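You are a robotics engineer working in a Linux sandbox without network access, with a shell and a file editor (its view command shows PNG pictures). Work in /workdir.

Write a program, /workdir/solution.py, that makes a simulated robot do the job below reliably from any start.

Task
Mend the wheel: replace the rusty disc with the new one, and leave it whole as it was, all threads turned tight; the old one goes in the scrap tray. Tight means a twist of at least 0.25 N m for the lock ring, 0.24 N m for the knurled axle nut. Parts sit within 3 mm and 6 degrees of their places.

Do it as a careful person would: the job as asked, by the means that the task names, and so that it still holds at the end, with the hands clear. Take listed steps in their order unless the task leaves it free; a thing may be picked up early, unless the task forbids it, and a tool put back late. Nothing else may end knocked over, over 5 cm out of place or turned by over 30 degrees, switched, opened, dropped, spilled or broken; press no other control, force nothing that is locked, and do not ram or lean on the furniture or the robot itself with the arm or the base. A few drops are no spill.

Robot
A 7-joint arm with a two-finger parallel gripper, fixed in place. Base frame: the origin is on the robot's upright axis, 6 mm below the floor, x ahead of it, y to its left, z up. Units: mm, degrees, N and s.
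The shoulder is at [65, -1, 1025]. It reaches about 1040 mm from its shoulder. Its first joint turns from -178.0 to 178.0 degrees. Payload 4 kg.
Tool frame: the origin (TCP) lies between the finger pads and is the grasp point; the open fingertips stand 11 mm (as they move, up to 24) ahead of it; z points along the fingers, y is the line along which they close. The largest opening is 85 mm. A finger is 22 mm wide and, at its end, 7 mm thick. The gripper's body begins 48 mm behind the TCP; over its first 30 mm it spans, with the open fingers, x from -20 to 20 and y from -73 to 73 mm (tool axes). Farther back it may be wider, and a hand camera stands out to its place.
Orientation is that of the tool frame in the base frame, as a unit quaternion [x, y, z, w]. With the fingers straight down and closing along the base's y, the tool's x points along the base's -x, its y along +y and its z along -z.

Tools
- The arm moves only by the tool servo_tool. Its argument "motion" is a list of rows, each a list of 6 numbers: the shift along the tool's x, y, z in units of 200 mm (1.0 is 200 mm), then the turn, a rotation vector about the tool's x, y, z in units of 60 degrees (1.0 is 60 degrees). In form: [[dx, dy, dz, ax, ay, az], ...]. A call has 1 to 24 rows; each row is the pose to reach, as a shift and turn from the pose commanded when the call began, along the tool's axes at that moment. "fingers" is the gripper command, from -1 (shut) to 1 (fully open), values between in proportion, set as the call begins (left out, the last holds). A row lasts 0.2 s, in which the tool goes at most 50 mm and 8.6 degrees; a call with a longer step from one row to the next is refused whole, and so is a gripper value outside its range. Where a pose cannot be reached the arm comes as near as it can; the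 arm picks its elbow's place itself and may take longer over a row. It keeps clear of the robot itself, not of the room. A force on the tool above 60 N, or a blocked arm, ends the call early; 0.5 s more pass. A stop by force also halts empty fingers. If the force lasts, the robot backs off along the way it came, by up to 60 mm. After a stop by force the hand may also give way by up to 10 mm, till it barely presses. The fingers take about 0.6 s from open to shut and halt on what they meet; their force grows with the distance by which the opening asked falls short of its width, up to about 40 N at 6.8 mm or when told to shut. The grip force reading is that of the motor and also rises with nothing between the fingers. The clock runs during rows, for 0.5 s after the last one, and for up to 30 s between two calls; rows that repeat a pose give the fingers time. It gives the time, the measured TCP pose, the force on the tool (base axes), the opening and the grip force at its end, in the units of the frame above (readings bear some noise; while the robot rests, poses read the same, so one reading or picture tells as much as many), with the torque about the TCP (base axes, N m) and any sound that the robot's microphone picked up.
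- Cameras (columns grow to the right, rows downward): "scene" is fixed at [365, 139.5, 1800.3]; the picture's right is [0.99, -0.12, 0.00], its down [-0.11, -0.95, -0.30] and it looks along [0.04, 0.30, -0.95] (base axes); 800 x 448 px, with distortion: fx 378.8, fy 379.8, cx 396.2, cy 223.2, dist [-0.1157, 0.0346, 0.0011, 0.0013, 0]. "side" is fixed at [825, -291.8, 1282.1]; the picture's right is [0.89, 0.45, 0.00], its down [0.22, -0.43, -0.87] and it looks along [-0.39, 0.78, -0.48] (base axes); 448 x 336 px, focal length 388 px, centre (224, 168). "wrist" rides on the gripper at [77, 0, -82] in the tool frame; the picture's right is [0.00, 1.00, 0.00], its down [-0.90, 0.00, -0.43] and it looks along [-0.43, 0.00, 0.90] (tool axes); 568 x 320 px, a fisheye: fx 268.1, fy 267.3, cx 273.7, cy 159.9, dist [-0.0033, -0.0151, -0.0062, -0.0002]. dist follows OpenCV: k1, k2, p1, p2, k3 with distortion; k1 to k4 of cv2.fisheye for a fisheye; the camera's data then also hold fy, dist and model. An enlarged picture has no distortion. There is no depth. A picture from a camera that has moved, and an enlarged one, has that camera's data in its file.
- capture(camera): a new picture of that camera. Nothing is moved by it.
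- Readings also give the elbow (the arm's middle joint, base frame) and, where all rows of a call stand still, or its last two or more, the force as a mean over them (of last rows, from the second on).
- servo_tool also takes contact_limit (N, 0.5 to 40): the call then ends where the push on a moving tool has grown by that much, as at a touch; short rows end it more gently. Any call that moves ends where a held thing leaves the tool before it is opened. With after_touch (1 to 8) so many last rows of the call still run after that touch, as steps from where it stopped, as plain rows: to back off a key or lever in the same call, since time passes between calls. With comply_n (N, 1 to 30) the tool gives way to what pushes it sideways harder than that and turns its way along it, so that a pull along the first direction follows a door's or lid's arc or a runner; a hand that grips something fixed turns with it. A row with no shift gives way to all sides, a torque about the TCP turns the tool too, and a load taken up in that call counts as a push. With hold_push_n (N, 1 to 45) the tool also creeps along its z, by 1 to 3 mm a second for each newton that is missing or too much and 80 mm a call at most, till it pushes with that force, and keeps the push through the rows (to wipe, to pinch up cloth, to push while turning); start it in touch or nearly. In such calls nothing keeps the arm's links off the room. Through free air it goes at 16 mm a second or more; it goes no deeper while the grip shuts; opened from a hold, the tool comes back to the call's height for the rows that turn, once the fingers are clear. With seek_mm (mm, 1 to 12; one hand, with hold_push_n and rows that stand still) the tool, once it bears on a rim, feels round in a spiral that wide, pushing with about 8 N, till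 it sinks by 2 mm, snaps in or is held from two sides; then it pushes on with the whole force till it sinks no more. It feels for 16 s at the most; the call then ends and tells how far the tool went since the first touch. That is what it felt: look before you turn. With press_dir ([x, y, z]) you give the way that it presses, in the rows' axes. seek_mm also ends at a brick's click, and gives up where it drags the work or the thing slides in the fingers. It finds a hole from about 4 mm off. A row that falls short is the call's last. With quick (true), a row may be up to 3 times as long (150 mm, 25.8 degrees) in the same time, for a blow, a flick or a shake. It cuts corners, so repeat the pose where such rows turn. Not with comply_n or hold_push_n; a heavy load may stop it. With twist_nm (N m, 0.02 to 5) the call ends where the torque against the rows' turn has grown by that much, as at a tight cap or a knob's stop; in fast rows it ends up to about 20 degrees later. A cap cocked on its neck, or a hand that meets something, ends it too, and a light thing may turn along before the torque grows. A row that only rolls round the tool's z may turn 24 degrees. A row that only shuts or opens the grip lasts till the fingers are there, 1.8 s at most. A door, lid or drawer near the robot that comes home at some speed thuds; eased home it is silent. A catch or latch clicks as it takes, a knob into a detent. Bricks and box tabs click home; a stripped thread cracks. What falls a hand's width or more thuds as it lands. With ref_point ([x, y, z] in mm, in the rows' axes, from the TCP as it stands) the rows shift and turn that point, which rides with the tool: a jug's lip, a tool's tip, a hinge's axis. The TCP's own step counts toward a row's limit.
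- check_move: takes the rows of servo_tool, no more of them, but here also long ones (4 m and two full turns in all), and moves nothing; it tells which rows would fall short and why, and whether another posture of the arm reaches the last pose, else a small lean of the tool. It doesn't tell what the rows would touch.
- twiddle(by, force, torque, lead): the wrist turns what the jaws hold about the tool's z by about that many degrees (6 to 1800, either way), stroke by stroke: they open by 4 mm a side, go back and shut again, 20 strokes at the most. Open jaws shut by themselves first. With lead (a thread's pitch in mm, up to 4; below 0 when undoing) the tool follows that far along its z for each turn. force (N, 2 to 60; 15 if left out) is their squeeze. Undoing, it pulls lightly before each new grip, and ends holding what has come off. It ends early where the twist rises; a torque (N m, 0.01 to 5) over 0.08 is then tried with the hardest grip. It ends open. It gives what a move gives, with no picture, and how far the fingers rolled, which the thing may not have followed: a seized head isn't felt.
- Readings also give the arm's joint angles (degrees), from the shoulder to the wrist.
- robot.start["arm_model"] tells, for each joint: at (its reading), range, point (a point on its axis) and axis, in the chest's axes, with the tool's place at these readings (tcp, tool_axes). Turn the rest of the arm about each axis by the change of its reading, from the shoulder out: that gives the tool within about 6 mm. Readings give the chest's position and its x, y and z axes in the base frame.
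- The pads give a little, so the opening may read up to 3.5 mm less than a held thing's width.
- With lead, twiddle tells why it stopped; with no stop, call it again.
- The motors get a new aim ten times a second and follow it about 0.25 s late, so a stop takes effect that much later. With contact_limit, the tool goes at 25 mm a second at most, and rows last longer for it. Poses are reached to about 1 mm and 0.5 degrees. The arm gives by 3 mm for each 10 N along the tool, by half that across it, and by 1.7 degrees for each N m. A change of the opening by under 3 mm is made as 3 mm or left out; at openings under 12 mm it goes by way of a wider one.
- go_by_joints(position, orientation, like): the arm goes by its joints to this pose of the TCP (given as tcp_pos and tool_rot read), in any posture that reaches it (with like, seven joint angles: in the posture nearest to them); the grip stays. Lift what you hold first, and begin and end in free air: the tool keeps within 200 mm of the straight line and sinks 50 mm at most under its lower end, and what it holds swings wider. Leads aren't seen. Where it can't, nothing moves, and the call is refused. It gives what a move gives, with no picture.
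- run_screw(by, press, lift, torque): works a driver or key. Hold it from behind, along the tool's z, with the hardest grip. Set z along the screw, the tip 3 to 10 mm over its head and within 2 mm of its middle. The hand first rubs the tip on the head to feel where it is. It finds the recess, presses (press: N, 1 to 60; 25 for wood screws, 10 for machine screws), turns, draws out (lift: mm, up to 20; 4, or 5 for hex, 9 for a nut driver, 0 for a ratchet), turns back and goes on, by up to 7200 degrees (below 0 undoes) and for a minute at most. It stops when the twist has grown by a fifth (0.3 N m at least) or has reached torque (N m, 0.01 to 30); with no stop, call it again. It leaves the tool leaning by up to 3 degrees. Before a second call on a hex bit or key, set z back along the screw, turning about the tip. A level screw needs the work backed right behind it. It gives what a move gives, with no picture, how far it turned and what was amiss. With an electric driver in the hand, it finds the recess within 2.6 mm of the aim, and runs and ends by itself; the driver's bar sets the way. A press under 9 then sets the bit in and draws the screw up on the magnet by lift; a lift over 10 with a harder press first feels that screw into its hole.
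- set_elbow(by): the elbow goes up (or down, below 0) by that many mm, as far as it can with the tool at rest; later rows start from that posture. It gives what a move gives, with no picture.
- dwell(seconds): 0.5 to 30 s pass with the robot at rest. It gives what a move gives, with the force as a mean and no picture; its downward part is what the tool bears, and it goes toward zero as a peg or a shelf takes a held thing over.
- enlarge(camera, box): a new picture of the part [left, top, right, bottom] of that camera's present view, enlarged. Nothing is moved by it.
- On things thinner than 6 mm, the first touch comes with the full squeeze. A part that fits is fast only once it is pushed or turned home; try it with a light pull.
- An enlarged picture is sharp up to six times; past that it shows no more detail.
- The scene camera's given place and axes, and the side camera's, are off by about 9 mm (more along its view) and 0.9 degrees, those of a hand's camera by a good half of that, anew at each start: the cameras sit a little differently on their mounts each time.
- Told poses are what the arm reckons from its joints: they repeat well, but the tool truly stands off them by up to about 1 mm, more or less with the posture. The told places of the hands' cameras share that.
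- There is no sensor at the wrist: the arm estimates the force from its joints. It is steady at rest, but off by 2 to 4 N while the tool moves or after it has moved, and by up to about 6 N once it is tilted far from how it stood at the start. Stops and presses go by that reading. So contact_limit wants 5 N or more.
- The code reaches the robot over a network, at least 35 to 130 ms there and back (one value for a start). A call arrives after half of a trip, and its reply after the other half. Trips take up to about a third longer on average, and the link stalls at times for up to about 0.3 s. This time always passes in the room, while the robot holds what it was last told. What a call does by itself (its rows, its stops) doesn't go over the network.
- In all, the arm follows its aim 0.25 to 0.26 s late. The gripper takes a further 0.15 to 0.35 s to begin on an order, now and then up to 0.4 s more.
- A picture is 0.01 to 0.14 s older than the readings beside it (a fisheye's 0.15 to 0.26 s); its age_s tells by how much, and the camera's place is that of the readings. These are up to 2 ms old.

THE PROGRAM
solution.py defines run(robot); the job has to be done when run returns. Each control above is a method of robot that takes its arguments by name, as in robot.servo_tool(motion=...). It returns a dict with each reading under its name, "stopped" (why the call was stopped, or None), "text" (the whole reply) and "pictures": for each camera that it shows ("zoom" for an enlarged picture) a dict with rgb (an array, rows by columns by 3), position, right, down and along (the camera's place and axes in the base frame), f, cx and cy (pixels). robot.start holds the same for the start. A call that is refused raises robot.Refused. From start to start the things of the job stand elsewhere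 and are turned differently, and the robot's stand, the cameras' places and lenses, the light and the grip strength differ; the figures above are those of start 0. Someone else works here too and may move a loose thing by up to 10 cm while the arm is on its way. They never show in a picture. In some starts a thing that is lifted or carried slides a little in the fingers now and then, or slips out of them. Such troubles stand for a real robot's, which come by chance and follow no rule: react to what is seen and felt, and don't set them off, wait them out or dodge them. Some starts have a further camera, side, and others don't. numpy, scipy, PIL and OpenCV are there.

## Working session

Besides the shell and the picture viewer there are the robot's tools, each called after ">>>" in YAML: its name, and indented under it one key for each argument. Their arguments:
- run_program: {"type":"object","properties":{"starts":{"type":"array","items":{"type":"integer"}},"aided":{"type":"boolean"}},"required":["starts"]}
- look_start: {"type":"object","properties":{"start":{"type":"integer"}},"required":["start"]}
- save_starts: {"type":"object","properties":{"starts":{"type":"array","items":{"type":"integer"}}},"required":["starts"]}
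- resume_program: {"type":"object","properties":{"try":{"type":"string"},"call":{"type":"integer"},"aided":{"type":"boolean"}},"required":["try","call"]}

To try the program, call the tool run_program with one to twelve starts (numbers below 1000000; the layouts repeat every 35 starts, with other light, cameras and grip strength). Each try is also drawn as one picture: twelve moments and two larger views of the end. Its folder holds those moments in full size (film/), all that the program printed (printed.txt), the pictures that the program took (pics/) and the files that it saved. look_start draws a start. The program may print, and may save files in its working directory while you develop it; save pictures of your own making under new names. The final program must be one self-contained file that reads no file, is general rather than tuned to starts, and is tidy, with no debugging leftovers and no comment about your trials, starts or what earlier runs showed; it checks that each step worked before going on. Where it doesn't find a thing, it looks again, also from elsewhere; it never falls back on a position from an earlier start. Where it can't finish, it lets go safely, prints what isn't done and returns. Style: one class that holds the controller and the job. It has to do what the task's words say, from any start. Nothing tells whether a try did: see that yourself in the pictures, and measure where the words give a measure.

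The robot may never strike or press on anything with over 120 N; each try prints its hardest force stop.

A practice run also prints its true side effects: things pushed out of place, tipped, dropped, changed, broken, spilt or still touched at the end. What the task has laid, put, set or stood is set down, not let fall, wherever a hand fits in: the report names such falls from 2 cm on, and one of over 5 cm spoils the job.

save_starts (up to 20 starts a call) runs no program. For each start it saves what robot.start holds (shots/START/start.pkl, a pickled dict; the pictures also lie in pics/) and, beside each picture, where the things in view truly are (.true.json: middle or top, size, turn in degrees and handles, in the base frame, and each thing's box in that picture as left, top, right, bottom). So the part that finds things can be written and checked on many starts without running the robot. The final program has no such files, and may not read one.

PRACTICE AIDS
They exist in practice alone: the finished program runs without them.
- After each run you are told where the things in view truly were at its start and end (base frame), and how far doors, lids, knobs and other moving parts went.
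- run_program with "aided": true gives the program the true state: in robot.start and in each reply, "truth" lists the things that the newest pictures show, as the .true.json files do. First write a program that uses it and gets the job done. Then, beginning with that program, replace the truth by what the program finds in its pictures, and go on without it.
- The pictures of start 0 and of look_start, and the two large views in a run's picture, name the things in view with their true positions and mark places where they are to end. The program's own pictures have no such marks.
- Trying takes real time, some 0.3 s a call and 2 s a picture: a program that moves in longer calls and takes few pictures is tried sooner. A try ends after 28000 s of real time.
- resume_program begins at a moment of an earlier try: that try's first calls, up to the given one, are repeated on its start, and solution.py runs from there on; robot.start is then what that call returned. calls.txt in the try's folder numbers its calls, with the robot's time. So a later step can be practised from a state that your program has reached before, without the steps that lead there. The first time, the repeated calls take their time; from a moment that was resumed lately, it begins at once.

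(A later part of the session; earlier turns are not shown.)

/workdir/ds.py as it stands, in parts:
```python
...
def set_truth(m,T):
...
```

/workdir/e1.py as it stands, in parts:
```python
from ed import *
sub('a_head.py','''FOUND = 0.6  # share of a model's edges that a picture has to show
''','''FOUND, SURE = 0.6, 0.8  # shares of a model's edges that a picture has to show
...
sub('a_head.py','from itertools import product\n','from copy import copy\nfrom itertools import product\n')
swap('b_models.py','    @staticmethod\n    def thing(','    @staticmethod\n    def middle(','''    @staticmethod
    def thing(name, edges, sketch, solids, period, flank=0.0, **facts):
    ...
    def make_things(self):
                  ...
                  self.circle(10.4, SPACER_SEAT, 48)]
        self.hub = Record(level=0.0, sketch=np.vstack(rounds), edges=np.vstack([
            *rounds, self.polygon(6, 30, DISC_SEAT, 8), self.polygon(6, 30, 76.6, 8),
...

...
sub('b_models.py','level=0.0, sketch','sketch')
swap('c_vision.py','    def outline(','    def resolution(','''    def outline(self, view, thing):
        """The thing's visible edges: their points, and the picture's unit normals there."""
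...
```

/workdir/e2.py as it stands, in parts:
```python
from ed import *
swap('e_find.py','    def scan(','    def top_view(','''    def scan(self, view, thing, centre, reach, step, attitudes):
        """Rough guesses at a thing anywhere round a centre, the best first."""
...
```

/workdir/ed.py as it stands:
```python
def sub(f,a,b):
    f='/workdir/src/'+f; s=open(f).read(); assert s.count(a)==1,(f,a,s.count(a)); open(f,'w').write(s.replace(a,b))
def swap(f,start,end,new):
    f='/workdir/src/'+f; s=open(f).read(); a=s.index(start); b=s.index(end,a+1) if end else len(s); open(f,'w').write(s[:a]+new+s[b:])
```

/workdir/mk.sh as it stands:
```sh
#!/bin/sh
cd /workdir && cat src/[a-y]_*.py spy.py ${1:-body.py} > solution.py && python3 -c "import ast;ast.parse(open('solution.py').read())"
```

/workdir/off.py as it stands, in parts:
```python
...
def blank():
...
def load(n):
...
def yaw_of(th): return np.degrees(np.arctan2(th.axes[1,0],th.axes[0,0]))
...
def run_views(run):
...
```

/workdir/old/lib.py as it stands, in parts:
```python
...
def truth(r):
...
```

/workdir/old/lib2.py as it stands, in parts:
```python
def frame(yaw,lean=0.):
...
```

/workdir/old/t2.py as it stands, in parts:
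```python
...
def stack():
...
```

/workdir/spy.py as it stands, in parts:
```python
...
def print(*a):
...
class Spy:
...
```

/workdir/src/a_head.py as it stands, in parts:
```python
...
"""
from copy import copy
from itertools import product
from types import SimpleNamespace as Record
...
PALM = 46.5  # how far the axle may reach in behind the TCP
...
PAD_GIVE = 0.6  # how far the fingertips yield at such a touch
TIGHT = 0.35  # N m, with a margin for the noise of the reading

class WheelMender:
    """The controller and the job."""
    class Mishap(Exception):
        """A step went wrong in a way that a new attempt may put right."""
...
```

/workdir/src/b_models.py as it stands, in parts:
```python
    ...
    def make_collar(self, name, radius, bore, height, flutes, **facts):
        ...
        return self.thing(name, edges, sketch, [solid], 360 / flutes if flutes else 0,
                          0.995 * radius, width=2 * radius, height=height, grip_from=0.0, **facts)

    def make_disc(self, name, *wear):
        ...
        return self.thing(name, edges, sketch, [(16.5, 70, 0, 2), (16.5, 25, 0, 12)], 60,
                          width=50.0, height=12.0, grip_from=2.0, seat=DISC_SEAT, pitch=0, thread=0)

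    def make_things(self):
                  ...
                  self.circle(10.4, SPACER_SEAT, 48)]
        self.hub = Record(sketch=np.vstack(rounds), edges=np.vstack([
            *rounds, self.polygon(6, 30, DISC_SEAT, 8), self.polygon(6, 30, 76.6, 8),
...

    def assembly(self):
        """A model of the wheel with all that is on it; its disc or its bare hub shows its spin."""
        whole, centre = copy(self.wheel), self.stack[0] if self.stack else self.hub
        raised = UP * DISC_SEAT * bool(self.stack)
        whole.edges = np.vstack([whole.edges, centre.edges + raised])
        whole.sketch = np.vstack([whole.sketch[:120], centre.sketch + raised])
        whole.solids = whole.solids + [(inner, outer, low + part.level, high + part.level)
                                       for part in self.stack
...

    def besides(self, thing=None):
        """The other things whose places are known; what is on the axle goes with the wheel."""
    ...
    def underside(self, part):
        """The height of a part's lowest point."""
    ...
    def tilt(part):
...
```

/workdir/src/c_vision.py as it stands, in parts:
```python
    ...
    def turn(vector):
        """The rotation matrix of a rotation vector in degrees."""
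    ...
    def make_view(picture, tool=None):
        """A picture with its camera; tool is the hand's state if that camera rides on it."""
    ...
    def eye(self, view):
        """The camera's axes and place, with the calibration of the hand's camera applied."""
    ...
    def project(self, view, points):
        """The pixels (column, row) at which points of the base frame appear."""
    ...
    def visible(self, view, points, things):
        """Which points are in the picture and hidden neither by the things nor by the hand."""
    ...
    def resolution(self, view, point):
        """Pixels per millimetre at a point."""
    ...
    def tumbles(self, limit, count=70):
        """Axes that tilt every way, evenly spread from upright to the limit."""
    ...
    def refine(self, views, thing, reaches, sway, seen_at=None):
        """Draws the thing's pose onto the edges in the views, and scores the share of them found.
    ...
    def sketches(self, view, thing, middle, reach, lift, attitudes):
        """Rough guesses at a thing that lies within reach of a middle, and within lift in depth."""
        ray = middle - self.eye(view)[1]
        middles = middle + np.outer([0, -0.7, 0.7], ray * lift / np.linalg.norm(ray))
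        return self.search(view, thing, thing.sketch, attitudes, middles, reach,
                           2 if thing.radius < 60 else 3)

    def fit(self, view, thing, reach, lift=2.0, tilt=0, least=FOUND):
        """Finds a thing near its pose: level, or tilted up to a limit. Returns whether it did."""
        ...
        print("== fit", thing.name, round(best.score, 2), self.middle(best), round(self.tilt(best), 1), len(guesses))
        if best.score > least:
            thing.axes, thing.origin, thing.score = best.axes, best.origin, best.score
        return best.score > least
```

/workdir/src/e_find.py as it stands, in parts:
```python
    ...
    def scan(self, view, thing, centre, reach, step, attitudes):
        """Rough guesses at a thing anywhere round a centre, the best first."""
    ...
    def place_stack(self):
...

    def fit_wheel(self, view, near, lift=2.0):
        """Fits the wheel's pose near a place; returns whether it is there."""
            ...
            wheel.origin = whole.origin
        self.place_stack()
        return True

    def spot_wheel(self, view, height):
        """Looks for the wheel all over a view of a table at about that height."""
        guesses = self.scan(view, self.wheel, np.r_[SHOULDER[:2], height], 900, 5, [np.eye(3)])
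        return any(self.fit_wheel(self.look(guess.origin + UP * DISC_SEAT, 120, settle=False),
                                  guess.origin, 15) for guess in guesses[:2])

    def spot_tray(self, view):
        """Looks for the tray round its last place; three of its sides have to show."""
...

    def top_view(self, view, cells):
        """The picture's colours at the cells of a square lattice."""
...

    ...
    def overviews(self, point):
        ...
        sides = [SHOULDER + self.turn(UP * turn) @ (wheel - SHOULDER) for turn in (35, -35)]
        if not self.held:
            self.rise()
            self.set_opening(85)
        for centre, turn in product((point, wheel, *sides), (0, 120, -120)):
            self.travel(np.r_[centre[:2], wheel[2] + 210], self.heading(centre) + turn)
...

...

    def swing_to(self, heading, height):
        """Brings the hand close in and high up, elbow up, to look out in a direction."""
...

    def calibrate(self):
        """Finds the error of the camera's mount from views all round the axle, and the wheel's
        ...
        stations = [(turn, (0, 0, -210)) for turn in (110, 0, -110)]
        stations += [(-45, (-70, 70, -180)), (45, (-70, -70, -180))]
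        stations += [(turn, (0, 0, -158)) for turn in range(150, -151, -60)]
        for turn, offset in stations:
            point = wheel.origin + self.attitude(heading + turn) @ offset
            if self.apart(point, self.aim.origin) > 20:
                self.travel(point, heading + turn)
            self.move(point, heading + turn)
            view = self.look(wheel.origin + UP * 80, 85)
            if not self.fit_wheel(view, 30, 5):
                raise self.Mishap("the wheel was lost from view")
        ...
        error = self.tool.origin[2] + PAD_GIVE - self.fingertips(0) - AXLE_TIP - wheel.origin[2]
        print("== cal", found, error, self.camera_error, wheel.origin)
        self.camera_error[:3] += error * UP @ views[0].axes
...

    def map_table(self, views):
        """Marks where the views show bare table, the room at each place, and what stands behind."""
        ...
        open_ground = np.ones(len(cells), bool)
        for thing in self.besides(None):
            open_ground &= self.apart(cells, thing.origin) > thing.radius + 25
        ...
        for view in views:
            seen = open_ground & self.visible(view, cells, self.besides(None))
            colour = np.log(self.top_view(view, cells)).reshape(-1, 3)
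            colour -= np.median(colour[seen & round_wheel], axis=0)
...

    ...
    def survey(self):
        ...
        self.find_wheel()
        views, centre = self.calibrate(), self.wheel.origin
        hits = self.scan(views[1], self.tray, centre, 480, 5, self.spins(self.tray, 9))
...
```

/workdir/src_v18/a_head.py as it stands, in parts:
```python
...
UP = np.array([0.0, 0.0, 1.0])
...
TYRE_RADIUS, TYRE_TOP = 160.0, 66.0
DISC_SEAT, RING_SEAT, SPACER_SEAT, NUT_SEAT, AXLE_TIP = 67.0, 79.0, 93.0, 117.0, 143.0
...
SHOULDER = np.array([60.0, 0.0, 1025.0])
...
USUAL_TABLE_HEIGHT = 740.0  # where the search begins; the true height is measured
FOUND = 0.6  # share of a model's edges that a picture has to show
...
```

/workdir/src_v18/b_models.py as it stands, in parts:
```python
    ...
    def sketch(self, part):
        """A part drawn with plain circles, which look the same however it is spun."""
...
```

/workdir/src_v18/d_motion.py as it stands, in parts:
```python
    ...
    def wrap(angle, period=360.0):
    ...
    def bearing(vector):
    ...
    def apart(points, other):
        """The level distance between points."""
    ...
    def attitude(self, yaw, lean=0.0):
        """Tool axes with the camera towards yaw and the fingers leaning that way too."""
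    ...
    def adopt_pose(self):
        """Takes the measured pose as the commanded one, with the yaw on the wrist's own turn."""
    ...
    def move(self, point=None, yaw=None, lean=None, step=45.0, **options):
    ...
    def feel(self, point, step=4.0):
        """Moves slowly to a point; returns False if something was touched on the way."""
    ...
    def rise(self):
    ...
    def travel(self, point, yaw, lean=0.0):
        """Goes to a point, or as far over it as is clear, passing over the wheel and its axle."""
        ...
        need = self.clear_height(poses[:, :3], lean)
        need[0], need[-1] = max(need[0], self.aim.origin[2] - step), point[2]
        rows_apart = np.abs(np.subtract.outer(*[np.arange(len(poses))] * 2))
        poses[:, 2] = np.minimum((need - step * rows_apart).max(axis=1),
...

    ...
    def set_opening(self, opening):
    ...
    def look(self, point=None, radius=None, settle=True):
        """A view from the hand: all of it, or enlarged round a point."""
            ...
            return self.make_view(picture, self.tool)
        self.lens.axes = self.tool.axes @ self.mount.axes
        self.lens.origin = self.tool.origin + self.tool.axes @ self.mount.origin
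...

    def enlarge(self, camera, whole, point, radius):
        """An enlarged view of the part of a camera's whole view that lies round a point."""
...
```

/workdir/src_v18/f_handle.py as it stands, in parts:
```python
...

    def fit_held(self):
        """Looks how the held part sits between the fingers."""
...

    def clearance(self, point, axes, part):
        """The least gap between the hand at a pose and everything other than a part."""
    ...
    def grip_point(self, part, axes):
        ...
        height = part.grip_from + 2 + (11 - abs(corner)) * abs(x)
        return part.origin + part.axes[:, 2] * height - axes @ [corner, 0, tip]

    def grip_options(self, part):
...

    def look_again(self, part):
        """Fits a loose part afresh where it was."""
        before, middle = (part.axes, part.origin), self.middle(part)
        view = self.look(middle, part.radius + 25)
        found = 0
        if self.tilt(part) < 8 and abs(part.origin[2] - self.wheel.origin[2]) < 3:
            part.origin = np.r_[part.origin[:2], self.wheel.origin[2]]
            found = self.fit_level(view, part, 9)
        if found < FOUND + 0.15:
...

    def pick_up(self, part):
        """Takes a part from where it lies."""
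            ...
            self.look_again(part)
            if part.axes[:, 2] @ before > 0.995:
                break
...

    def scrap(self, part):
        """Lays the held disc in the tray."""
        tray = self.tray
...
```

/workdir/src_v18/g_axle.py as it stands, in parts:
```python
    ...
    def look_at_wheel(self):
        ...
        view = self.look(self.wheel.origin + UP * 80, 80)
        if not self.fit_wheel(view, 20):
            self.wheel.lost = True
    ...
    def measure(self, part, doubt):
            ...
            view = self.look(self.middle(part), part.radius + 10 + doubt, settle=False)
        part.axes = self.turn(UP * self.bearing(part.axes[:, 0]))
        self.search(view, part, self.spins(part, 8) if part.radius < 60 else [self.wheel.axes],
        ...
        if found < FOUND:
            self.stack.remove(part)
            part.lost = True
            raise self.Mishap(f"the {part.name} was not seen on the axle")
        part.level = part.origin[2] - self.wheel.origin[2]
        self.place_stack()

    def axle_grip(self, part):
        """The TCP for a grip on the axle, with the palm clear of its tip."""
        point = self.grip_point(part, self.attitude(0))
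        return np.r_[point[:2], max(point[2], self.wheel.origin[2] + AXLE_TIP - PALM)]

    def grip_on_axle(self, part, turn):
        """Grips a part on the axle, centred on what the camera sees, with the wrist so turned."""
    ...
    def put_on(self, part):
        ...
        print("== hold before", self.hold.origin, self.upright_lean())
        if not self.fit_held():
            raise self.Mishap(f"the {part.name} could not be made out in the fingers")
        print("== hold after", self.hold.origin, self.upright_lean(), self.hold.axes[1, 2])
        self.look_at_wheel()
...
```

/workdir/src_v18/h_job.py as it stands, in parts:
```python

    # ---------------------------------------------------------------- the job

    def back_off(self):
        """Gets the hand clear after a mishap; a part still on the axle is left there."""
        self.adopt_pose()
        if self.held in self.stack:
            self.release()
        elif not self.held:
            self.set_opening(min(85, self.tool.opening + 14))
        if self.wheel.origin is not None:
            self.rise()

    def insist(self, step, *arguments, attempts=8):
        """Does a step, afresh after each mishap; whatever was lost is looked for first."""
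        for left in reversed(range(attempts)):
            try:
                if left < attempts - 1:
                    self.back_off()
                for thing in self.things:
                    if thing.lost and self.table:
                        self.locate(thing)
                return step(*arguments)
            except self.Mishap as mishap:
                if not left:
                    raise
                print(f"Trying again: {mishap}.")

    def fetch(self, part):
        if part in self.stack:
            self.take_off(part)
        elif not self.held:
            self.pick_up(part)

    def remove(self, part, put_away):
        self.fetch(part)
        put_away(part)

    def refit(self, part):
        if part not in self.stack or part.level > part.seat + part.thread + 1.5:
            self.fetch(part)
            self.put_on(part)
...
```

```bash
cd /workdir && cat > e3.py <<'E'
from ed import *
sub('b_models.py','''0.995 * radius, width=2 * radius, height=height, grip_from=0.0, **facts)''','''0.995 * radius, width=2 * radius, height=height, grip_from=0.0,
                          steepest=90, **facts)''')
sub('b_models.py','''                          width=50.0, height=12.0, grip_from=2.0, seat=DISC_SEAT, pitch=0, thread=0)''','''                          width=50.0, height=12.0, grip_from=2.0, steepest=50,
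                          seat=DISC_SEAT, pitch=0, thread=0)''')
swap('e_find.py','    def top_view(','    def swing_to(','''    def colours(self, view, points):
        """The logarithms of the picture's colours at points of the base frame."""
        pixels = np.clip(self.project(view, points) + 0.5, 0, np.array(view.image.shape[1::-1]) - 1)
        return np.log(view.image[pixels[:, 1].astype(int), pixels[:, 0].astype(int)])

    def rusty(self, view, disc):
        plate = self.grooves[:, 0] @ disc.axes.T + disc.origin
        colours = self.colours(view, plate[self.visible(view, plate, self.besides(disc))])
        return np.sum(colours[:, 0] - colours[:, 2] > 0.15) > len(colours) / 2

    def plausible(self, guess):
        """Whether a guess at a part is above the table and clear of the other parts."""
        return self.underside(guess) > self.wheel.origin[2] - 15 and all(
            np.linalg.norm(self.middle(guess) - self.middle(other)) > 8
            for other in self.besides(guess) if other not in (self.wheel, self.tray))

    def spot_part(self, view, part):
        """Looks for a part on the table, the wheel and the axle, closely where it seems to be."""
        wheel, likely = self.wheel.origin, []
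        for centre, reach in ((np.r_[view.tool.origin[:2], wheel[2] + 6], 380),
                              (wheel + UP * TYRE_TOP, 100), (wheel + UP * (AXLE_TIP - 20), 0)):
            for guess in self.scan(view, part, centre, reach, 2.5 if part.radius < 60 else 5,
                                   self.tumbles(part.steepest, 24))[:2 + reach // 70]:
                closer = self.sketches(view, part, self.middle(guess), 6, 22,
                                       self.tumbles(part.steepest))
                likely += [guess for guess in closer[:10] if self.plausible(guess)][:1]
        likely.sort(key=lambda guess: -guess.score)
        print("== likely", [(round(float(g.score), 2), self.middle(g).round()) for g in likely[:5]])
        for guess in likely[:4]:
            close = self.look(self.middle(guess), part.radius + 20, settle=False)
            guess.edges = part.edges
            if (self.fit(close, guess, 8, 16, part.steepest) and self.plausible(guess)
                    and self.shown(close, guess) > 0.3
                    and (part.radius < 60 or self.rusty(close, guess) == (part is self.old_disc))):
                part.axes, part.origin = guess.axes, guess.origin
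                return True
        return False

    def overviews(self, point):
        """Wide views from high up, no farther out than the wheel: round a point first, then
        round the wheel and to its sides."""
        wheel = self.wheel.origin
        sides = [SHOULDER + self.turn(UP * turn) @ (wheel - SHOULDER) for turn in (35, -35)]
        if not self.held:
            self.rise()
            self.set_opening(85)
        for centre in (point, wheel, *sides):
            heading = self.heading(centre)
            out = np.clip(self.apart(centre, SHOULDER), 440, self.apart(wheel, SHOULDER) + 60)
            station = np.r_[(SHOULDER + out * self.turn(UP * heading)[:, 0])[:2], wheel[2] + 210]
            for yaw in sorted(heading + np.array([-120, 0, 120]), key=lambda y: abs(y - self.aim.yaw)):
                self.travel(station, yaw)
                yield self.look()

    def locate(self, thing):
        """Finds a thing that is not where it was."""
        wheel = self.wheel
        thing.lost = True
        for view in self.overviews(thing.origin):
            if (self.spot_wheel(view, wheel.origin[2]) if thing is wheel else
                    self.spot_tray(view) if thing is self.tray else self.spot_part(view, thing)):
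                thing.lost = False
                return
        raise self.Mishap(f"the {thing.name} was not found")

    def find_wheel(self):
        """Finds the wheel anywhere: the scene camera says where to look first."""
        scene = self.make_view(self.robot.capture(camera="scene")["pictures"]["scene"])
        centre = np.r_[SHOULDER[:2], USUAL_TABLE_HEIGHT]
        guesses = self.scan(scene, self.wheel, centre, 900, 6, [np.eye(3)])
        for heading in [self.heading(guess.origin) for guess in guesses[:1]] + [45, 0, -45, 90, 135]:
            self.swing_to(heading, centre[2] + 320)
            if self.spot_wheel(self.look(), centre[2]):
                return
        raise self.Mishap("the wheel was not found")

''')
sub('e_find.py','''            if self.apart(point, self.aim.origin) > 20:
                self.travel(point, heading + turn)
            self.move(point, heading + turn)
''','''            self.move(point, heading + turn)
''')
sub('e_find.py','''        stations += [(-45, (-70, 70, -180)), (45, (-70, -70, -180))]
        stations += [(turn, (0, 0, -158)) for turn in range(150, -151, -60)]
''','''        stations += [(-45, (-70, 70, -180)), (45, (-70, -70, -180)), (150, (0, 0, -180))]
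        stations += [(turn, (0, 0, -158)) for turn in range(150, -151, -60)]
''')
sub('e_find.py','if not self.fit_wheel(view, 30, 5):','if not self.fit_wheel(view, wheel.origin, 8):')
sub('e_find.py','''        self.place_stack()
        found = self.refine(views, wheel, [20, 20, 20, 0.1, 0.1, 5], (2, 2, 2, 1, 1, 0.6, 0.4),
                            seen_at=np.array(seen_at))
        if found < FOUND:
            self.camera_error = np.zeros(6)
            raise self.Mishap("the views of the wheel do not agree")
''','''        whole = self.assembly()
        self.refine(views, whole, (2, 2, 2, 1, 1, 0.6, 0.4), 0.1, np.array(seen_at))
        if whole.score < SURE:
            self.camera_error = np.zeros(6)
            raise self.Mishap("the views of the wheel do not agree")
        wheel.origin = whole.origin
''')
sub('e_find.py','print("== cal", found,','print("== cal", whole.score,')
sub('e_find.py','for thing in self.besides(None):','for thing in self.besides():')
sub('e_find.py','self.besides(None))','self.besides())')
sub('e_find.py','np.log(self.top_view(view, cells)).reshape(-1, 3)','self.colours(view, cells)')
swap('e_find.py','        views, centre = self.calibrate()',None,'''        views = self.calibrate()
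        for thing, spins in ((self.new_disc, 1), (self.tray, 9)):
            guesses = [guess for view in views for guess in self.scan(
                view, thing, self.wheel.origin, 480, 4, self.spins(thing, spins))
                if self.apart(guess.origin, self.wheel.origin) > TYRE_RADIUS]
            thing.origin = max(guesses, key=lambda guess: guess.score, default=self.wheel).origin
            self.locate(thing)
        self.map_table(views)
''')
# travel: keep height when only turning
sub('d_motion.py','''        need[0], need[-1] = max(need[0], self.aim.origin[2] - step), point[2]
''','''        if not self.held:
            need = np.maximum(need, poses[:, 2])
        need[0], need[-1] = max(need[0], self.aim.origin[2] - step), point[2]
''')
swap('d_motion.py','        self.lens.axes = self.tool.axes',None,'''        lens = self.lens
        lens.axes = self.tool.axes @ self.mount.axes
        lens.origin = self.tool.origin + self.tool.axes @ self.mount.origin
        size = np.array(lens.image.shape[1::-1])
        half = int(np.clip(radius * self.resolution(lens, point), 45, size[1] // 2))
        margin = [half + 15, half]
        middle = np.clip(self.project(lens, point), margin, size - margin).astype(int)
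        reply = self.robot.enlarge(camera="wrist", box=np.r_[middle - half, middle + half].tolist())
        return self.make_view(reply["pictures"]["zoom"], self.tool)
''')
swap('f_handle.py','    def fit_held(','    def clearance(','''    def look_at_held(self):
        """Looks how the held part sits between the fingers; returns whether it was made out."""
        part = self.held
        found = self.fit(self.look(self.middle(part), part.radius + 14), part, 6, 6, 25)
        self.note_hold(part)
        return found

''')
swap('f_handle.py','    def look_again(','    def pick_up(','''    def look_again(self, part):
        """Fits a loose part afresh where it was."""
        view = self.look(self.middle(part), part.radius + 25)
        if not self.fit(view, part, 12, 10, part.steepest):
            part.lost = True
            raise self.Mishap(f"the {part.name} is not where it was")

''')
sub('f_handle.py','if part.axes[:, 2] @ before > 0.995:','if abs(part.axes[:, 2] @ before) > 0.995:')
sub('g_axle.py','if not self.fit_wheel(view, 20):','if not self.fit_wheel(view, self.wheel.origin):')
swap('g_axle.py','        part.axes = self.turn(UP * self.bearing(part.axes[:, 0]))','            self.stack.remove(part)','''        if not self.fit(view, part, doubt, doubt) or self.apart(part.origin, self.wheel.origin) > 2.5:
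''')
sub('g_axle.py','''        part.level = part.origin[2] - self.wheel.origin[2]
        self.place_stack()
''','''        part.level = part.origin[2] - self.wheel.origin[2]
        print("== level", part.name, round(part.level, 2), (part.origin - self.wheel.origin)[:2], round(self.bearing(self.wheel.axes[:, 0]), 1), round(self.bearing(part.axes[:, 0]), 1))
        self.place_stack()
''')
sub('g_axle.py','''        if not self.fit_held():
            raise self.Mishap(f"the {part.name} could not be made out in the fingers")
''','''        if not self.look_at_held() or -self.hold.axes[2, 2] < np.cos(np.radians(12)):
            self.park(part)
            raise self.Mishap(f"the {part.name} did not sit well in the fingers")
''')
E
python3 e3.py; grep -n "thread\b" src/*.py | head -30
```

```text
src/b_models.py:57:                          seat=DISC_SEAT, pitch=0, thread=0)
src/b_models.py:61:                                    seat=NUT_SEAT, pitch=1.5, thread=8.5)
src/b_models.py:63:                                       seat=SPACER_SEAT, pitch=0, thread=0)
src/b_models.py:65:                                     seat=RING_SEAT, pitch=1.0, thread=3.0)
src/g_axle.py:55:            if part.level > part.seat + part.thread - 1:
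src/g_axle.py:73:        """Lowers the held part over the axle, to its seat or to the start of its thread."""
src/g_axle.py:97:        entry = part.seat + part.thread
src/h_job.py:40:        if part not in self.stack or part.level > part.seat + part.thread + 1.5:
```

```bash
cd /workdir && cat > e4.py <<'E'
from ed import *
sub('a_head.py','from copy import copy\n','from contextlib import suppress\nfrom copy import copy\n')
sub('e_find.py','''                thing.lost = False
                return
        raise self.Mishap(f"the {thing.name} was not found")
''','''                break
        else:
            raise LookupError(f"the {thing.name} was not found")
        thing.lost = False
        if thing in (self.nut, self.ring) and self.apart(thing.origin, wheel.origin) < 2.5:
            thing.level = thing.origin[2] - wheel.origin[2]
            if thing.level < thing.seat + thing.thread + 1.5:
                self.stack.append(thing)
''')
sub('f_handle.py','''            raise self.Mishap(f"the {part.name} is not where it was")
''','''            raise self.Mishap(f"the {part.name} is not where it was")
        if self.tilt(part) < 3:
            self.fit(view, part, 2)
''')
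sub('f_handle.py','''        return part.origin + part.axes[:, 2] * height - axes @ [corner, 0, tip]
''','''        point = part.origin + part.axes[:, 2] * height - axes @ [corner, 0, tip]
        if self.apart(point, self.wheel.origin) < 25:
            point[2] = max(point[2], self.wheel.origin[2] + AXLE_TIP - PALM)
        return point
''')
swap('f_handle.py','\n    def scrap(',None,'')
swap('g_axle.py','    def axle_grip(','    def grip_on_axle(','''    def axle_grip(self, part):
        return self.grip_point(part, self.attitude(0))

''')
open('/workdir/src/h_job.py','w').write('''
    # ---------------------------------------------------------------- the job

    def back_off(self):
        """Gets the hand clear; a part that is still on the axle is left there."""
        self.adopt_pose()
        if self.held in self.stack:
            self.release()
        elif not self.held:
            self.set_opening(self.tool.opening + 14)
        if self.wheel.origin is not None:
            self.rise()

    def insist(self, step, *arguments):
        """Does a step, afresh after each mishap; whatever was lost is looked for first."""
        for attempt in range(1, ATTEMPTS + 1):
            try:
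                if attempt > 1:
                    self.back_off()
                for thing in self.things:
                    if thing.lost and self.table:
                        self.locate(thing)
                return step(*arguments)
            except (self.Mishap, self.robot.Refused) as mishap:
                if attempt == ATTEMPTS:
                    raise
                print(f"Trying again: {mishap}.")

    def fetch(self, part):
        if part in self.stack:
            self.take_off(part)
        elif not self.held:
            self.pick_up(part)

    def remove(self, part):
        self.fetch(part)
        self.park(part)

    def scrap(self, disc):
        self.fetch(disc)
        self.set_down(disc, self.tray.origin + UP * 4)
        self.locate(self.tray)
        x, y, z = (disc.origin - self.tray.origin) @ self.tray.axes
        print("== in tray", x, y, z, self.tilt(disc))
        if max(abs(x), abs(y)) > 25 or z > 10 or self.tilt(disc) > 6:
            raise self.Mishap(f"the {disc.name} is not in the tray")

    def refit(self, part):
        if part not in self.stack or part.level > part.seat + part.thread + 1.5:
            self.fetch(part)
            self.put_on(part)
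        if part.pitch:
            self.tighten(part)

    def withdraw(self):
        """Puts down whatever is held, at worst right where the hand is, and takes the hand away."""
        for last_resort in (False, False, True):
            with suppress(self.Mishap, self.robot.Refused):
                self.back_off()
                if self.held and last_resort:
                    self.feel(np.r_[self.aim.origin[:2], self.wheel.origin[2]])
                    self.release()
                elif self.held:
                    self.park(self.held)
                if self.table:
                    self.rise()
                    self.travel(self.aim.origin + UP * 50, self.aim.yaw)
                return

    def mend(self):
        """Does the whole job, or says what is left of it."""
        steps = [("find the wheel, the new disc and the tray", self.survey),
                 ("take off the axle nut", self.remove, self.nut),
                 ("take off the spacer", self.remove, self.spacer),
                 ("take off the lock ring", self.remove, self.ring),
                 ("lay the rusty disc in the scrap tray", self.scrap, self.old_disc),
                 ("fit the new disc", self.refit, self.new_disc),
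                 ("screw the lock ring tight", self.refit, self.ring),
                 ("put the spacer back", self.refit, self.spacer),
                 ("screw the axle nut tight", self.refit, self.nut)]
        try:
            while steps:
                self.insist(*steps[0][1:])
                del steps[0]
            print("The wheel is mended.")
        except (self.Mishap, self.robot.Refused, LookupError, ValueError) as reason:
            print(f"Stopped: {reason}. Not done: {'; '.join(step[0] for step in steps)}.")
        self.withdraw()
''')
sub('a_head.py','TIGHT = 0.35','ATTEMPTS = 8  # at each step of the job\nTIGHT = 0.35')
E
python3 e4.py; cat > body.py <<'E'

def run(robot):
    import traceback
    spy = Spy(robot); m = WheelMender(spy); spy.m = m
    try:
        m.mend()
    except Exception as e:
        print(traceback.format_exc()); print('FAILED', e)
    print('  cpu', _time.process_time(), 'cal', m.camera_error)
    pickle.dump((m.camera_error, [(t.axes, t.origin) for t in m.things]), open('state.pkl', 'wb'))
    pickle.dump(spy.views, open('views.pkl', 'wb'))
    for t in spy.truth.values(): print('  ', t)
E
./mk.sh; cat > t19.py <<'E'
# wheel fits, all runs: calibration replay and perturbed fits
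from ds import *
import off
off.print=lambda *a:None
rng=np.random.default_rng(1)
for run in sys.argv[1:]:
    g=run_views(run); ce=pickle.load(open(f'runs/{run}/state.pkl','rb'))[0]
    L=pickle.load(open(f'/workdir/runs/{run}/views.pkl','rb')); T={}; out=[]
    for k,(cam,p,r,tr) in enumerate(L):
        T.update({t['name']:t for t in tr or [] if 'centre' in t})
        if cam!='zoom': continue
        m=blank(); m.camera_error=ce*(k>22); set_truth(m,T); v=g(k); w=m.wheel; o=w.origin.copy(); y=yaw_of(w)
        c=o+UP*80
        if np.linalg.norm(m.project(v,c)-284)>60 or not 140<80*m.resolution(v,c)<330: continue
        m.stack=[p for p in (m.old_disc,m.new_disc,m.ring,m.spacer,m.nut) if p.origin is not None and m.apart(p.origin,o)<3 and p.true_tilt<3]
        for p in m.stack: p.level=p.origin[2]-o[2]
        w.axes=m.turn(UP*rng.uniform(0,60)); lift=12 if k<=22 else 2; t=time.time()
        whole=m.assembly(); whole.origin=o+rng.uniform(-1,1,3)*[18,18,lift]
        ok=m.fit(v,whole,27,lift); e=np.linalg.norm(whole.origin-o); dy=m.wrap(yaw_of(whole)-y,60)
        out.append((whole.score if ok else 0,time.time()-t))
        if not ok or whole.score<0.8 or abs(dy)>1.5: print(run,k,len(m.stack),ok,ok and round(whole.score,2),round(e,1),round(dy,1))
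    print(run,len(out),np.percentile(out,[0,10,50],axis=0).T)
E
export OMP_NUM_THREADS=1 OPENBLAS_NUM_THREADS=1; time python3 t19.py 018_start4 018_start0 018_start3 018_start8 018_start11 018_start12 018_start13
```

```text
018_start4 21 4 True 0.77 5.3 -0.3
018_start4 22 4 False False 19.3 -15.4
018_start4 24 4 False False 2.5 -22.6
018_start4 25 4 True 0.71 5.8 -0.3
018_start4 40 4 False False 4.7 28.7
018_start4 42 4 True 0.72 5.9 -0.3
018_start4 21 [[0.   0.   0.82]
 [0.08 0.08 0.09]]
018_start0 74 0 True 0.79 2.7 -0.0
018_start0 90 0 True 0.77 2.9 0.1
018_start0 105 0 True 0.78 2.9 -0.1
018_start0 106 0 True 0.78 2.8 0.2
018_start0 121 0 True 0.79 2.7 0.0
018_start0 138 0 True 0.78 3.1 0.2
018_start0 153 0 True 0.73 3.4 0.2
018_start0 154 0 True 0.78 3.1 0.0
018_start0 36 [[0.73 0.78 0.85]
 [0.08 0.08 0.09]]
018_start3 8 4 False False 23.1 -12.7
018_start3 12 4 False False 15.7 14.1
018_start3 13 4 False False 14.9 22.6
018_start3 14 4 False False 13.0 -8.5
018_start3 17 4 False False 19.2 -25.2
018_start3 37 [[0.   0.   0.89]
 [0.07 0.08 0.09]]
018_start8 4 4 True 0.87 9.1 10.2
018_start8 6 4 True 0.85 9.4 5.8
018_start8 8 4 True 0.88 9.8 -12.0
018_start8 13 4 False False 18.5 -10.0
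018_start8 14 4 False False 9.7 15.8
018_start8 15 4 False False 18.2 23.8
018_start8 16 4 False False 12.1 9.7
018_start8 17 4 False False 19.6 -8.9
018_start8 23 4 True 0.64 1.5 13.8
018_start8 25 4 False False 15.7 26.5
018_start8 27 4 True 0.81 0.8 14.2
018_start8 29 4 True 0.78 0.8 -5.7
018_start8 31 4 False False 14.7 -1.0
018_start8 33 4 False False 12.0 -4.6
018_start8 35 4 True 0.78 0.6 -20.6
018_start8 40 3 True 0.94 0.9 5.0
018_start8 43 2 True 0.93 0.8 -15.5
018_start8 45 2 True 0.93 1.0 -18.0
018_start8 47 2 False False 23.6 0.2
018_start8 49 2 True 0.93 1.0 -18.0
018_start8 51 2 True 0.92 0.8 22.0
018_start8 55 1 True 0.9 0.6 1.5
018_start8 59 1 False False 20.1 -15.7
018_start8 60 1 True 0.91 0.8 -2.8
018_start8 67 1 True 0.73 0.6 5.2
018_start8 72 2 True 0.93 0.9 -10.3
018_start8 74 2 True 0.87 0.9 -12.8
018_start8 76 2 True 0.9 0.7 -2.8
018_start8 80 2 True 0.89 0.6 17.2
018_start8 82 2 True 0.94 0.7 -7.8
018_start8 87 2 True 0.83 0.7 -8.5
018_start8 88 3 True 0.87 0.9 -24.8
018_start8 93 3 True 0.78 0.5 -0.6
018_start8 94 4 True 0.85 0.7 -11.9
018_start8 96 4 True 0.79 0.5 16.7
018_start8 98 4 True 0.76 0.5 17.1
018_start8 100 4 True 0.75 0.8 -18.1
018_start8 102 4 True 0.76 0.4 19.5
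018_start8 104 4 True 0.78 0.8 19.3
018_start8 106 4 True 0.77 0.5 27.1
018_start8 108 4 True 0.75 0.7 -10.6
018_start8 110 4 True 0.82 0.5 -10.8
018_start8 112 4 True 0.84 0.7 -3.2
018_start8 50 [[0.   0.   0.83]
 [0.08 0.08 0.12]]
018_start11 26 [[0.87 0.89 0.92]
 [0.08 0.08 0.09]]
018_start12 3 4 False False 16.7 20.1
018_start12 4 4 False False 14.4 -4.2
018_start12 6 4 True 0.77 5.5 -10.7
018_start12 8 4 True 0.73 4.3 -3.2
018_start12 12 4 True 0.71 4.1 -27.8
018_start12 13 4 True 0.71 4.7 -25.2
018_start12 14 4 True 0.7 5.0 -7.4
018_start12 15 4 True 0.73 4.8 4.7
018_start12 16 4 True 0.8 4.5 -20.3
018_start12 17 4 True 0.65 3.8 2.1
018_start12 23 4 True 0.78 0.8 29.5
018_start12 35 4 True 0.6 2.1 -23.5
018_start12 37 4 True 0.78 0.7 -25.3
018_start12 39 4 True 0.75 0.7 29.9
018_start12 41 4 False False 14.1 -3.3
018_start12 43 4 False False 16.1 4.9
018_start12 45 4 True 0.75 0.8 -27.6
018_start12 48 3 False False 18.7 24.8
018_start12 50 3 True 0.96 0.7 -21.7
018_start12 53 2 False False 14.4 19.2
018_start12 62 1 True 0.9 0.8 6.0
018_start12 21 [[0.   0.   0.71]
 [0.08 0.15 0.16]]
018_start13 4 4 False False 23.3 -13.7
018_start13 6 4 False False 21.2 -9.2
018_start13 8 4 False False 25.0 -23.7
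018_start13 12 4 True 0.7 7.9 -13.1
018_start13 13 4 True 0.69 8.1 -3.3
018_start13 14 4 True 0.72 7.9 19.1
018_start13 15 4 True 0.76 7.4 -10.2
018_start13 16 4 True 0.73 7.8 27.9
018_start13 17 4 True 0.76 7.5 29.5
018_start13 22 4 True 0.77 7.9 1.8
018_start13 24 4 True 0.89 1.0 12.1
018_start13 26 4 True 0.94 1.1 17.0
018_start13 28 4 True 0.95 1.1 -25.4
018_start13 30 4 True 0.92 0.9 29.8
018_start13 35 3 True 0.96 1.3 15.1
018_start13 37 3 True 0.95 1.3 2.5
018_start13 40 2 True 0.94 0.9 -11.8
018_start13 42 2 True 0.93 1.1 4.6
018_start13 46 2 True 0.63 1.3 -3.3
018_start13 48 2 True 0.94 0.9 -10.5
018_start13 59 1 True 0.8 1.0 2.5
018_start13 63 1 True 0.77 0.9 -2.9
018_start13 64 2 True 0.95 0.6 22.2
018_start13 66 2 True 0.86 0.9 14.0
018_start13 68 2 True 0.86 0.9 24.7
018_start13 70 2 True 0.84 0.7 19.8
018_start13 79 2 True 0.8 0.6 13.0
018_start13 80 3 True 0.9 1.2 -20.4
018_start13 85 3 True 0.76 0.7 -13.0
018_start13 86 4 True 0.88 1.7 -17.4
018_start13 88 4 True 0.94 1.6 11.4
018_start13 90 4 True 0.96 1.5 11.4
018_start13 92 4 True 0.96 1.5 -23.6
018_start13 94 4 True 0.96 1.5 -11.2
018_start13 96 4 True 0.94 1.5 8.9
018_start13 98 4 True 0.88 1.5 16.5
018_start13 100 4 True 0.93 1.4 16.5
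018_start13 102 4 True 0.81 1.5 5.4
018_start13 40 [[0.   0.68 0.88]
 [0.08 0.08 0.12]]
real	0m34.900s
user	0m34.095s
sys	0m0.720s
```

```bash
cd /workdir && cat > e5.py <<'E'
from ed import *
sub('b_models.py','''        raised = UP * DISC_SEAT * bool(self.stack)
        whole.edges = np.vstack([whole.edges, centre.edges + raised])
        whole.sketch = np.vstack([whole.sketch[:120], centre.sketch + raised])
''','''        whole.edges = np.vstack([whole.edges, centre.edges + UP * centre.level])
        whole.sketch = np.vstack([whole.sketch[:120], centre.sketch + UP * centre.level])
''')
sub('b_models.py','self.hub = Record(sketch','self.hub = Record(level=0.0, sketch')
E
python3 e5.py; export OMP_NUM_THREADS=1 OPENBLAS_NUM_THREADS=1; time python3 t19.py 018_start4 018_start3 018_start8 018_start12 018_start13
```

```text
018_start4 21 4 False False 9.8 -27.3
018_start4 22 4 False False 19.3 -15.4
018_start4 23 4 False False 10.9 12.4
018_start4 24 4 False False 2.5 -22.6
018_start4 25 4 False False 13.2 13.5
018_start4 40 4 False False 4.7 28.7
018_start4 42 4 False False 13.4 14.6
018_start4 21 [[0.   0.   0.82]
 [0.08 0.08 0.09]]
018_start3 4 4 False False 21.2 -3.1
018_start3 6 4 False False 12.3 29.5
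018_start3 14 4 False False 9.4 -4.4
018_start3 15 4 False False 16.3 6.8
018_start3 16 4 False False 14.8 22.5
018_start3 37 [[0.   0.   0.86]
 [0.08 0.08 0.08]]
018_start8 6 4 False False 23.1 7.3
018_start8 12 4 False False 14.9 -17.4
018_start8 13 4 False False 13.0 11.5
018_start8 16 4 False False 19.2 -5.2
018_start8 50 [[0.   0.82 0.87]
 [0.02 0.08 0.08]]
018_start12 13 4 False False 11.9 -20.6
018_start12 21 [[0.   0.83 0.85]
 [0.08 0.08 0.08]]
018_start13 40 [[0.81 0.83 0.88]
 [0.08 0.08 0.08]]
real	0m21.053s
user	0m20.646s
sys	0m0.400s
```

```bash
cd /workdir && cat > e6.py <<'E'
from ed import *
sub('c_vision.py','''        middles = middle + np.outer([0, -0.7, 0.7], ray * lift / np.linalg.norm(ray))
''','''        depths = np.linspace(-lift, lift, 9) if len(attitudes) == 1 else np.r_[-0.7, 0, 0.7] * lift
        middles = middle + np.outer(depths, ray / np.linalg.norm(ray))
''')
sub('c_vision.py','reach, lift=2.0, tilt=0, least=FOUND):','reach, lift=6.0, tilt=0):')
sub('c_vision.py','''        if best.score > least:
            thing.axes, thing.origin, thing.score = best.axes, best.origin, best.score
        return best.score > least''','''        if best.score > FOUND:
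            thing.axes, thing.origin, thing.score = best.axes, best.origin, best.score
        return best.score > FOUND''')
sub('e_find.py','near, lift=2.0)','near, lift=6.0)')
sub('e_find.py','guess.origin, 15)','guess.origin, 28)')
sub('e_find.py','wheel.origin, 8)','wheel.origin, 16)')
sub('g_axle.py','self.fit(view, part, doubt, doubt)','self.fit(view, part, doubt)')
E
python3 e6.py; sed -i 's/ok=m.fit(v,whole,27,lift)/ok=m.fit(v,whole,27,24 if lift>5 else 6)/' t19.py; export OMP_NUM_THREADS=1 OPENBLAS_NUM_THREADS=1; time python3 t19.py 018_start4 018_start3 018_start8 018_start12 018_start13 018_start4 018_start3 018_start8 018_start12 018_start13
```

```text
018_start4 25 4 True 0.79 6.6 -0.3
018_start4 42 4 True 0.8 6.6 -0.3
018_start4 21 [[0.79 0.81 0.83]
 [0.09 0.1  0.1 ]]
018_start3 37 [[0.82 0.84 0.87]
 [0.09 0.09 0.1 ]]
018_start8 50 [[0.81 0.84 0.87]
 [0.03 0.09 0.1 ]]
018_start12 21 [[0.82 0.83 0.85]
 [0.09 0.09 0.1 ]]
018_start13 40 [[0.8  0.83 0.87]
 [0.09 0.09 0.1 ]]
018_start4 25 4 True 0.79 6.6 -0.3
018_start4 42 4 True 0.8 6.6 -0.3
018_start4 21 [[0.79 0.81 0.83]
 [0.09 0.1  0.1 ]]
018_start3 37 [[0.83 0.84 0.87]
 [0.09 0.09 0.1 ]]
018_start8 50 [[0.81 0.84 0.87]
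 [0.09 0.09 0.1 ]]
018_start12 21 [[0.82 0.83 0.85]
 [0.09 0.09 0.1 ]]
018_start13 40 [[0.8  0.83 0.87]
 [0.09 0.09 0.1 ]]
real	0m45.980s
user	0m44.959s
sys	0m1.012s
```

```bash
cd /workdir && ./mk.sh
```

```text
(no output)
```

>>> run_program:
  starts: [0,4,10,11,12]
  aided: true

```text
start 0: the program ran to its end; ended at 416 s after 244 calls; force stops 0; side effects: none; picture: runs/019_start0/film.png
truly, at the start (base frame, mm): rear scooter wheel middle [436.0, 535.0, 818.0], turned -58.0 degrees; new disc middle [261.0, 804.0, 752.0], turned 123.0 degrees; axle spacer middle [436.0, 535.0, 851.0], turned -58.0 degrees; lock ring middle [436.0, 535.0, 832.0], turned 171.0 degrees; knurled axle nut middle [436.0, 535.0, 870.0], turned 46.0 degrees; rusty disc middle [436.0, 535.0, 819.0], turned -58.0 degrees; scrap tray top [640.0, 230.0, 750.0], turned -67.0 degrees
truly, at the end (base frame, mm): rear scooter wheel middle [436.0, 534.0, 818.0], turned -58.0 degrees; new disc middle [261.0, 804.0, 752.0], turned 123.0 degrees; axle spacer middle [472.0, 319.0, 758.0], turned 11.0 degrees; lock ring middle [177.0, 669.0, 752.0], turned -60.0 degrees; knurled axle nut middle [237.0, 613.0, 753.0], turned 104.0 degrees; rusty disc middle [438.0, 535.0, 826.0], turned -55.0 degrees; scrap tray top [640.0, 230.0, 750.0], turned -67.0 degrees; scrap tray middle [640.0, 230.0, 760.0], turned -67.0 degrees
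Trying again: the rusty disc slipped out of the fingers. #219
Trying again: the rusty disc is not where it was. #231
Trying again: the place of the rusty disc is out of reach. #243
Trying again: the place of the rusty disc is out of reach. #243
Trying again: the place of the rusty disc is out of reach. #243
Trying again: the place of the rusty disc is out of reach. #243
Trying again: the place of the rusty disc is out of reach. #243
Stopped: the place of the rusty disc is out of reach. Not done: lay the rusty disc in the scrap tray; fit the new disc; screw the lock ring tight; put the spacer back; screw the axle nut tight. #243

start 4: the program ran to its end; ended at 953 s after 569 calls; force stops 0; side effects: none; picture: runs/019_start4/film.png
truly, at the start (base frame, mm): rear scooter wheel middle [495.0, 353.0, 814.0], turned -35.0 degrees; new disc middle [227.0, 513.0, 749.0], turned -126.0 degrees; axle spacer middle [495.0, 353.0, 847.0], turned -35.0 degrees; lock ring middle [495.0, 353.0, 828.0], turned 47.0 degrees; knurled axle nut middle [495.0, 353.0, 869.0], turned -79.0 degrees; rusty disc middle [495.0, 353.0, 815.0], turned -35.0 degrees; scrap tray top [705.0, 72.0, 746.0], turned -54.0 degrees
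truly, at the end (base frame, mm): rear scooter wheel middle [495.0, 352.0, 814.0], turned -35.0 degrees; new disc middle [495.0, 352.0, 815.0], turned 145.0 degrees; axle spacer middle [495.0, 352.0, 847.0], turned -27.0 degrees; lock ring middle [495.0, 352.0, 827.0], turned -120.0 degrees; knurled axle nut middle [495.0, 352.0, 866.0], turned -37.0 degrees; rusty disc middle [704.0, 72.0, 753.0], turned 1.0 degrees; scrap tray top [705.0, 72.0, 746.0], turned -54.0 degrees; leaflet middle [740.0, 566.0, 875.0], turned -41.0 degrees; scrap tray middle [705.0, 72.0, 756.0], turned -54.0 degrees
Trying again: the rusty disc slipped out of the fingers. #214
Trying again: the rusty disc is not where it was. #255
Trying again: the rusty disc is not where it was. #264
Trying again: the rusty disc is not where it was. #301
Trying again: the rusty disc slipped out of the fingers. #322
The wheel is mended. #566

start 10: the program ran to its end; ended at 963 s after 563 calls; force stops 0; side effects: none; picture: runs/019_start10/film.png
truly, at the start (base frame, mm): rear scooter wheel middle [567.0, 287.0, 809.0], turned -74.0 degrees; new disc middle [435.0, 555.0, 744.0], turned 129.0 degrees; axle spacer middle [567.0, 287.0, 843.0], turned -74.0 degrees; lock ring middle [567.0, 287.0, 823.0], turned -74.0 degrees; knurled axle nut middle [567.0, 287.0, 862.0], turned -94.0 degrees; rusty disc middle [567.0, 287.0, 811.0], turned -74.0 degrees; scrap tray top [760.0, -36.0, 742.0], turned -73.0 degrees
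truly, at the end (base frame, mm): rear scooter wheel middle [567.0, 287.0, 809.0], turned -74.0 degrees; new disc middle [567.0, 287.0, 811.0], turned -13.0 degrees; axle spacer middle [567.0, 287.0, 843.0], turned -74.0 degrees; lock ring middle [567.0, 287.0, 823.0], turned -95.0 degrees; knurled axle nut middle [567.0, 287.0, 861.0], turned 158.0 degrees; rusty disc middle [757.0, -37.0, 748.0], turned -168.0 degrees; scrap tray top [760.0, -36.0, 742.0], turned -73.0 degrees; leaflet middle [896.0, 411.0, 870.0], turned -60.0 degrees; scrap tray middle [760.0, -36.0, 752.0], turned -73.0 degrees
Trying again: the rusty disc slipped out of the fingers. #222
Trying again: the rusty disc slipped out of the fingers. #249
Trying again: the new disc slipped out of the fingers. #297
Trying again: the lock ring is not where it was. #339
Trying again: the axle nut slipped out of the fingers. #456
The wheel is mended. #560

start 11: the program ran to its end; ended at 824 s after 472 calls; force stops 0; side effects: none; picture: runs/019_start11/film.png
truly, at the start (base frame, mm): rear scooter wheel middle [427.0, 445.0, 804.0], turned -61.0 degrees; new disc middle [217.0, 688.0, 738.0], turned 98.0 degrees; axle spacer middle [427.0, 445.0, 837.0], turned -61.0 degrees; lock ring middle [427.0, 445.0, 817.0], turned -61.0 degrees; knurled axle nut middle [427.0, 445.0, 856.0], turned 122.0 degrees; rusty disc middle [427.0, 445.0, 805.0], turned -61.0 degrees; scrap tray top [678.0, 195.0, 736.0], turned -75.0 degrees
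truly, at the end (base frame, mm): rear scooter wheel middle [426.0, 445.0, 804.0], turned -61.0 degrees; new disc middle [426.0, 445.0, 805.0], turned 0.0 degrees; axle spacer middle [426.0, 445.0, 837.0], turned 112.0 degrees; lock ring middle [426.0, 445.0, 817.0], turned 18.0 degrees; knurled axle nut middle [426.0, 445.0, 856.0], turned 139.0 degrees; rusty disc middle [680.0, 196.0, 742.0], turned -94.0 degrees; scrap tray top [678.0, 195.0, 736.0], turned -75.0 degrees; leaflet middle [688.0, 674.0, 865.0], turned -52.0 degrees; scrap tray middle [678.0, 195.0, 746.0], turned -75.0 degrees
Trying again: the spacer slipped out of the fingers. #347
The wheel is mended. #469

start 12: the program ran to its end; ended at 736 s after 449 calls; force stops 0; side effects: none; picture: runs/019_start12/film.png
truly, at the start (base frame, mm): rear scooter wheel middle [402.0, 522.0, 814.0], turned -30.0 degrees; new disc middle [185.0, 701.0, 749.0], turned -149.0 degrees; axle spacer middle [402.0, 522.0, 848.0], turned -30.0 degrees; lock ring middle [402.0, 522.0, 828.0], turned -179.0 degrees; knurled axle nut middle [402.0, 522.0, 869.0], turned -160.0 degrees; rusty disc middle [402.0, 522.0, 816.0], turned -30.0 degrees; scrap tray top [667.0, 347.0, 747.0], turned -27.0 degrees; scrap tray middle [667.0, 347.0, 757.0], turned -27.0 degrees
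truly, at the end (base frame, mm): rear scooter wheel middle [402.0, 522.0, 814.0], turned -30.0 degrees; new disc middle [402.0, 522.0, 816.0], turned 150.0 degrees; axle spacer middle [401.0, 522.0, 848.0], turned -34.0 degrees; lock ring middle [402.0, 522.0, 828.0], turned -76.0 degrees; knurled axle nut middle [402.0, 522.0, 866.0], turned -125.0 degrees; rusty disc middle [668.0, 347.0, 753.0], turned -57.0 degrees; scrap tray top [667.0, 347.0, 747.0], turned -27.0 degrees; leaflet middle [603.0, 759.0, 875.0], turned -35.0 degrees; scrap tray middle [667.0, 347.0, 757.0], turned -27.0 degrees
Trying again: the spacer is not where it was. #324
The wheel is mended. #446
```

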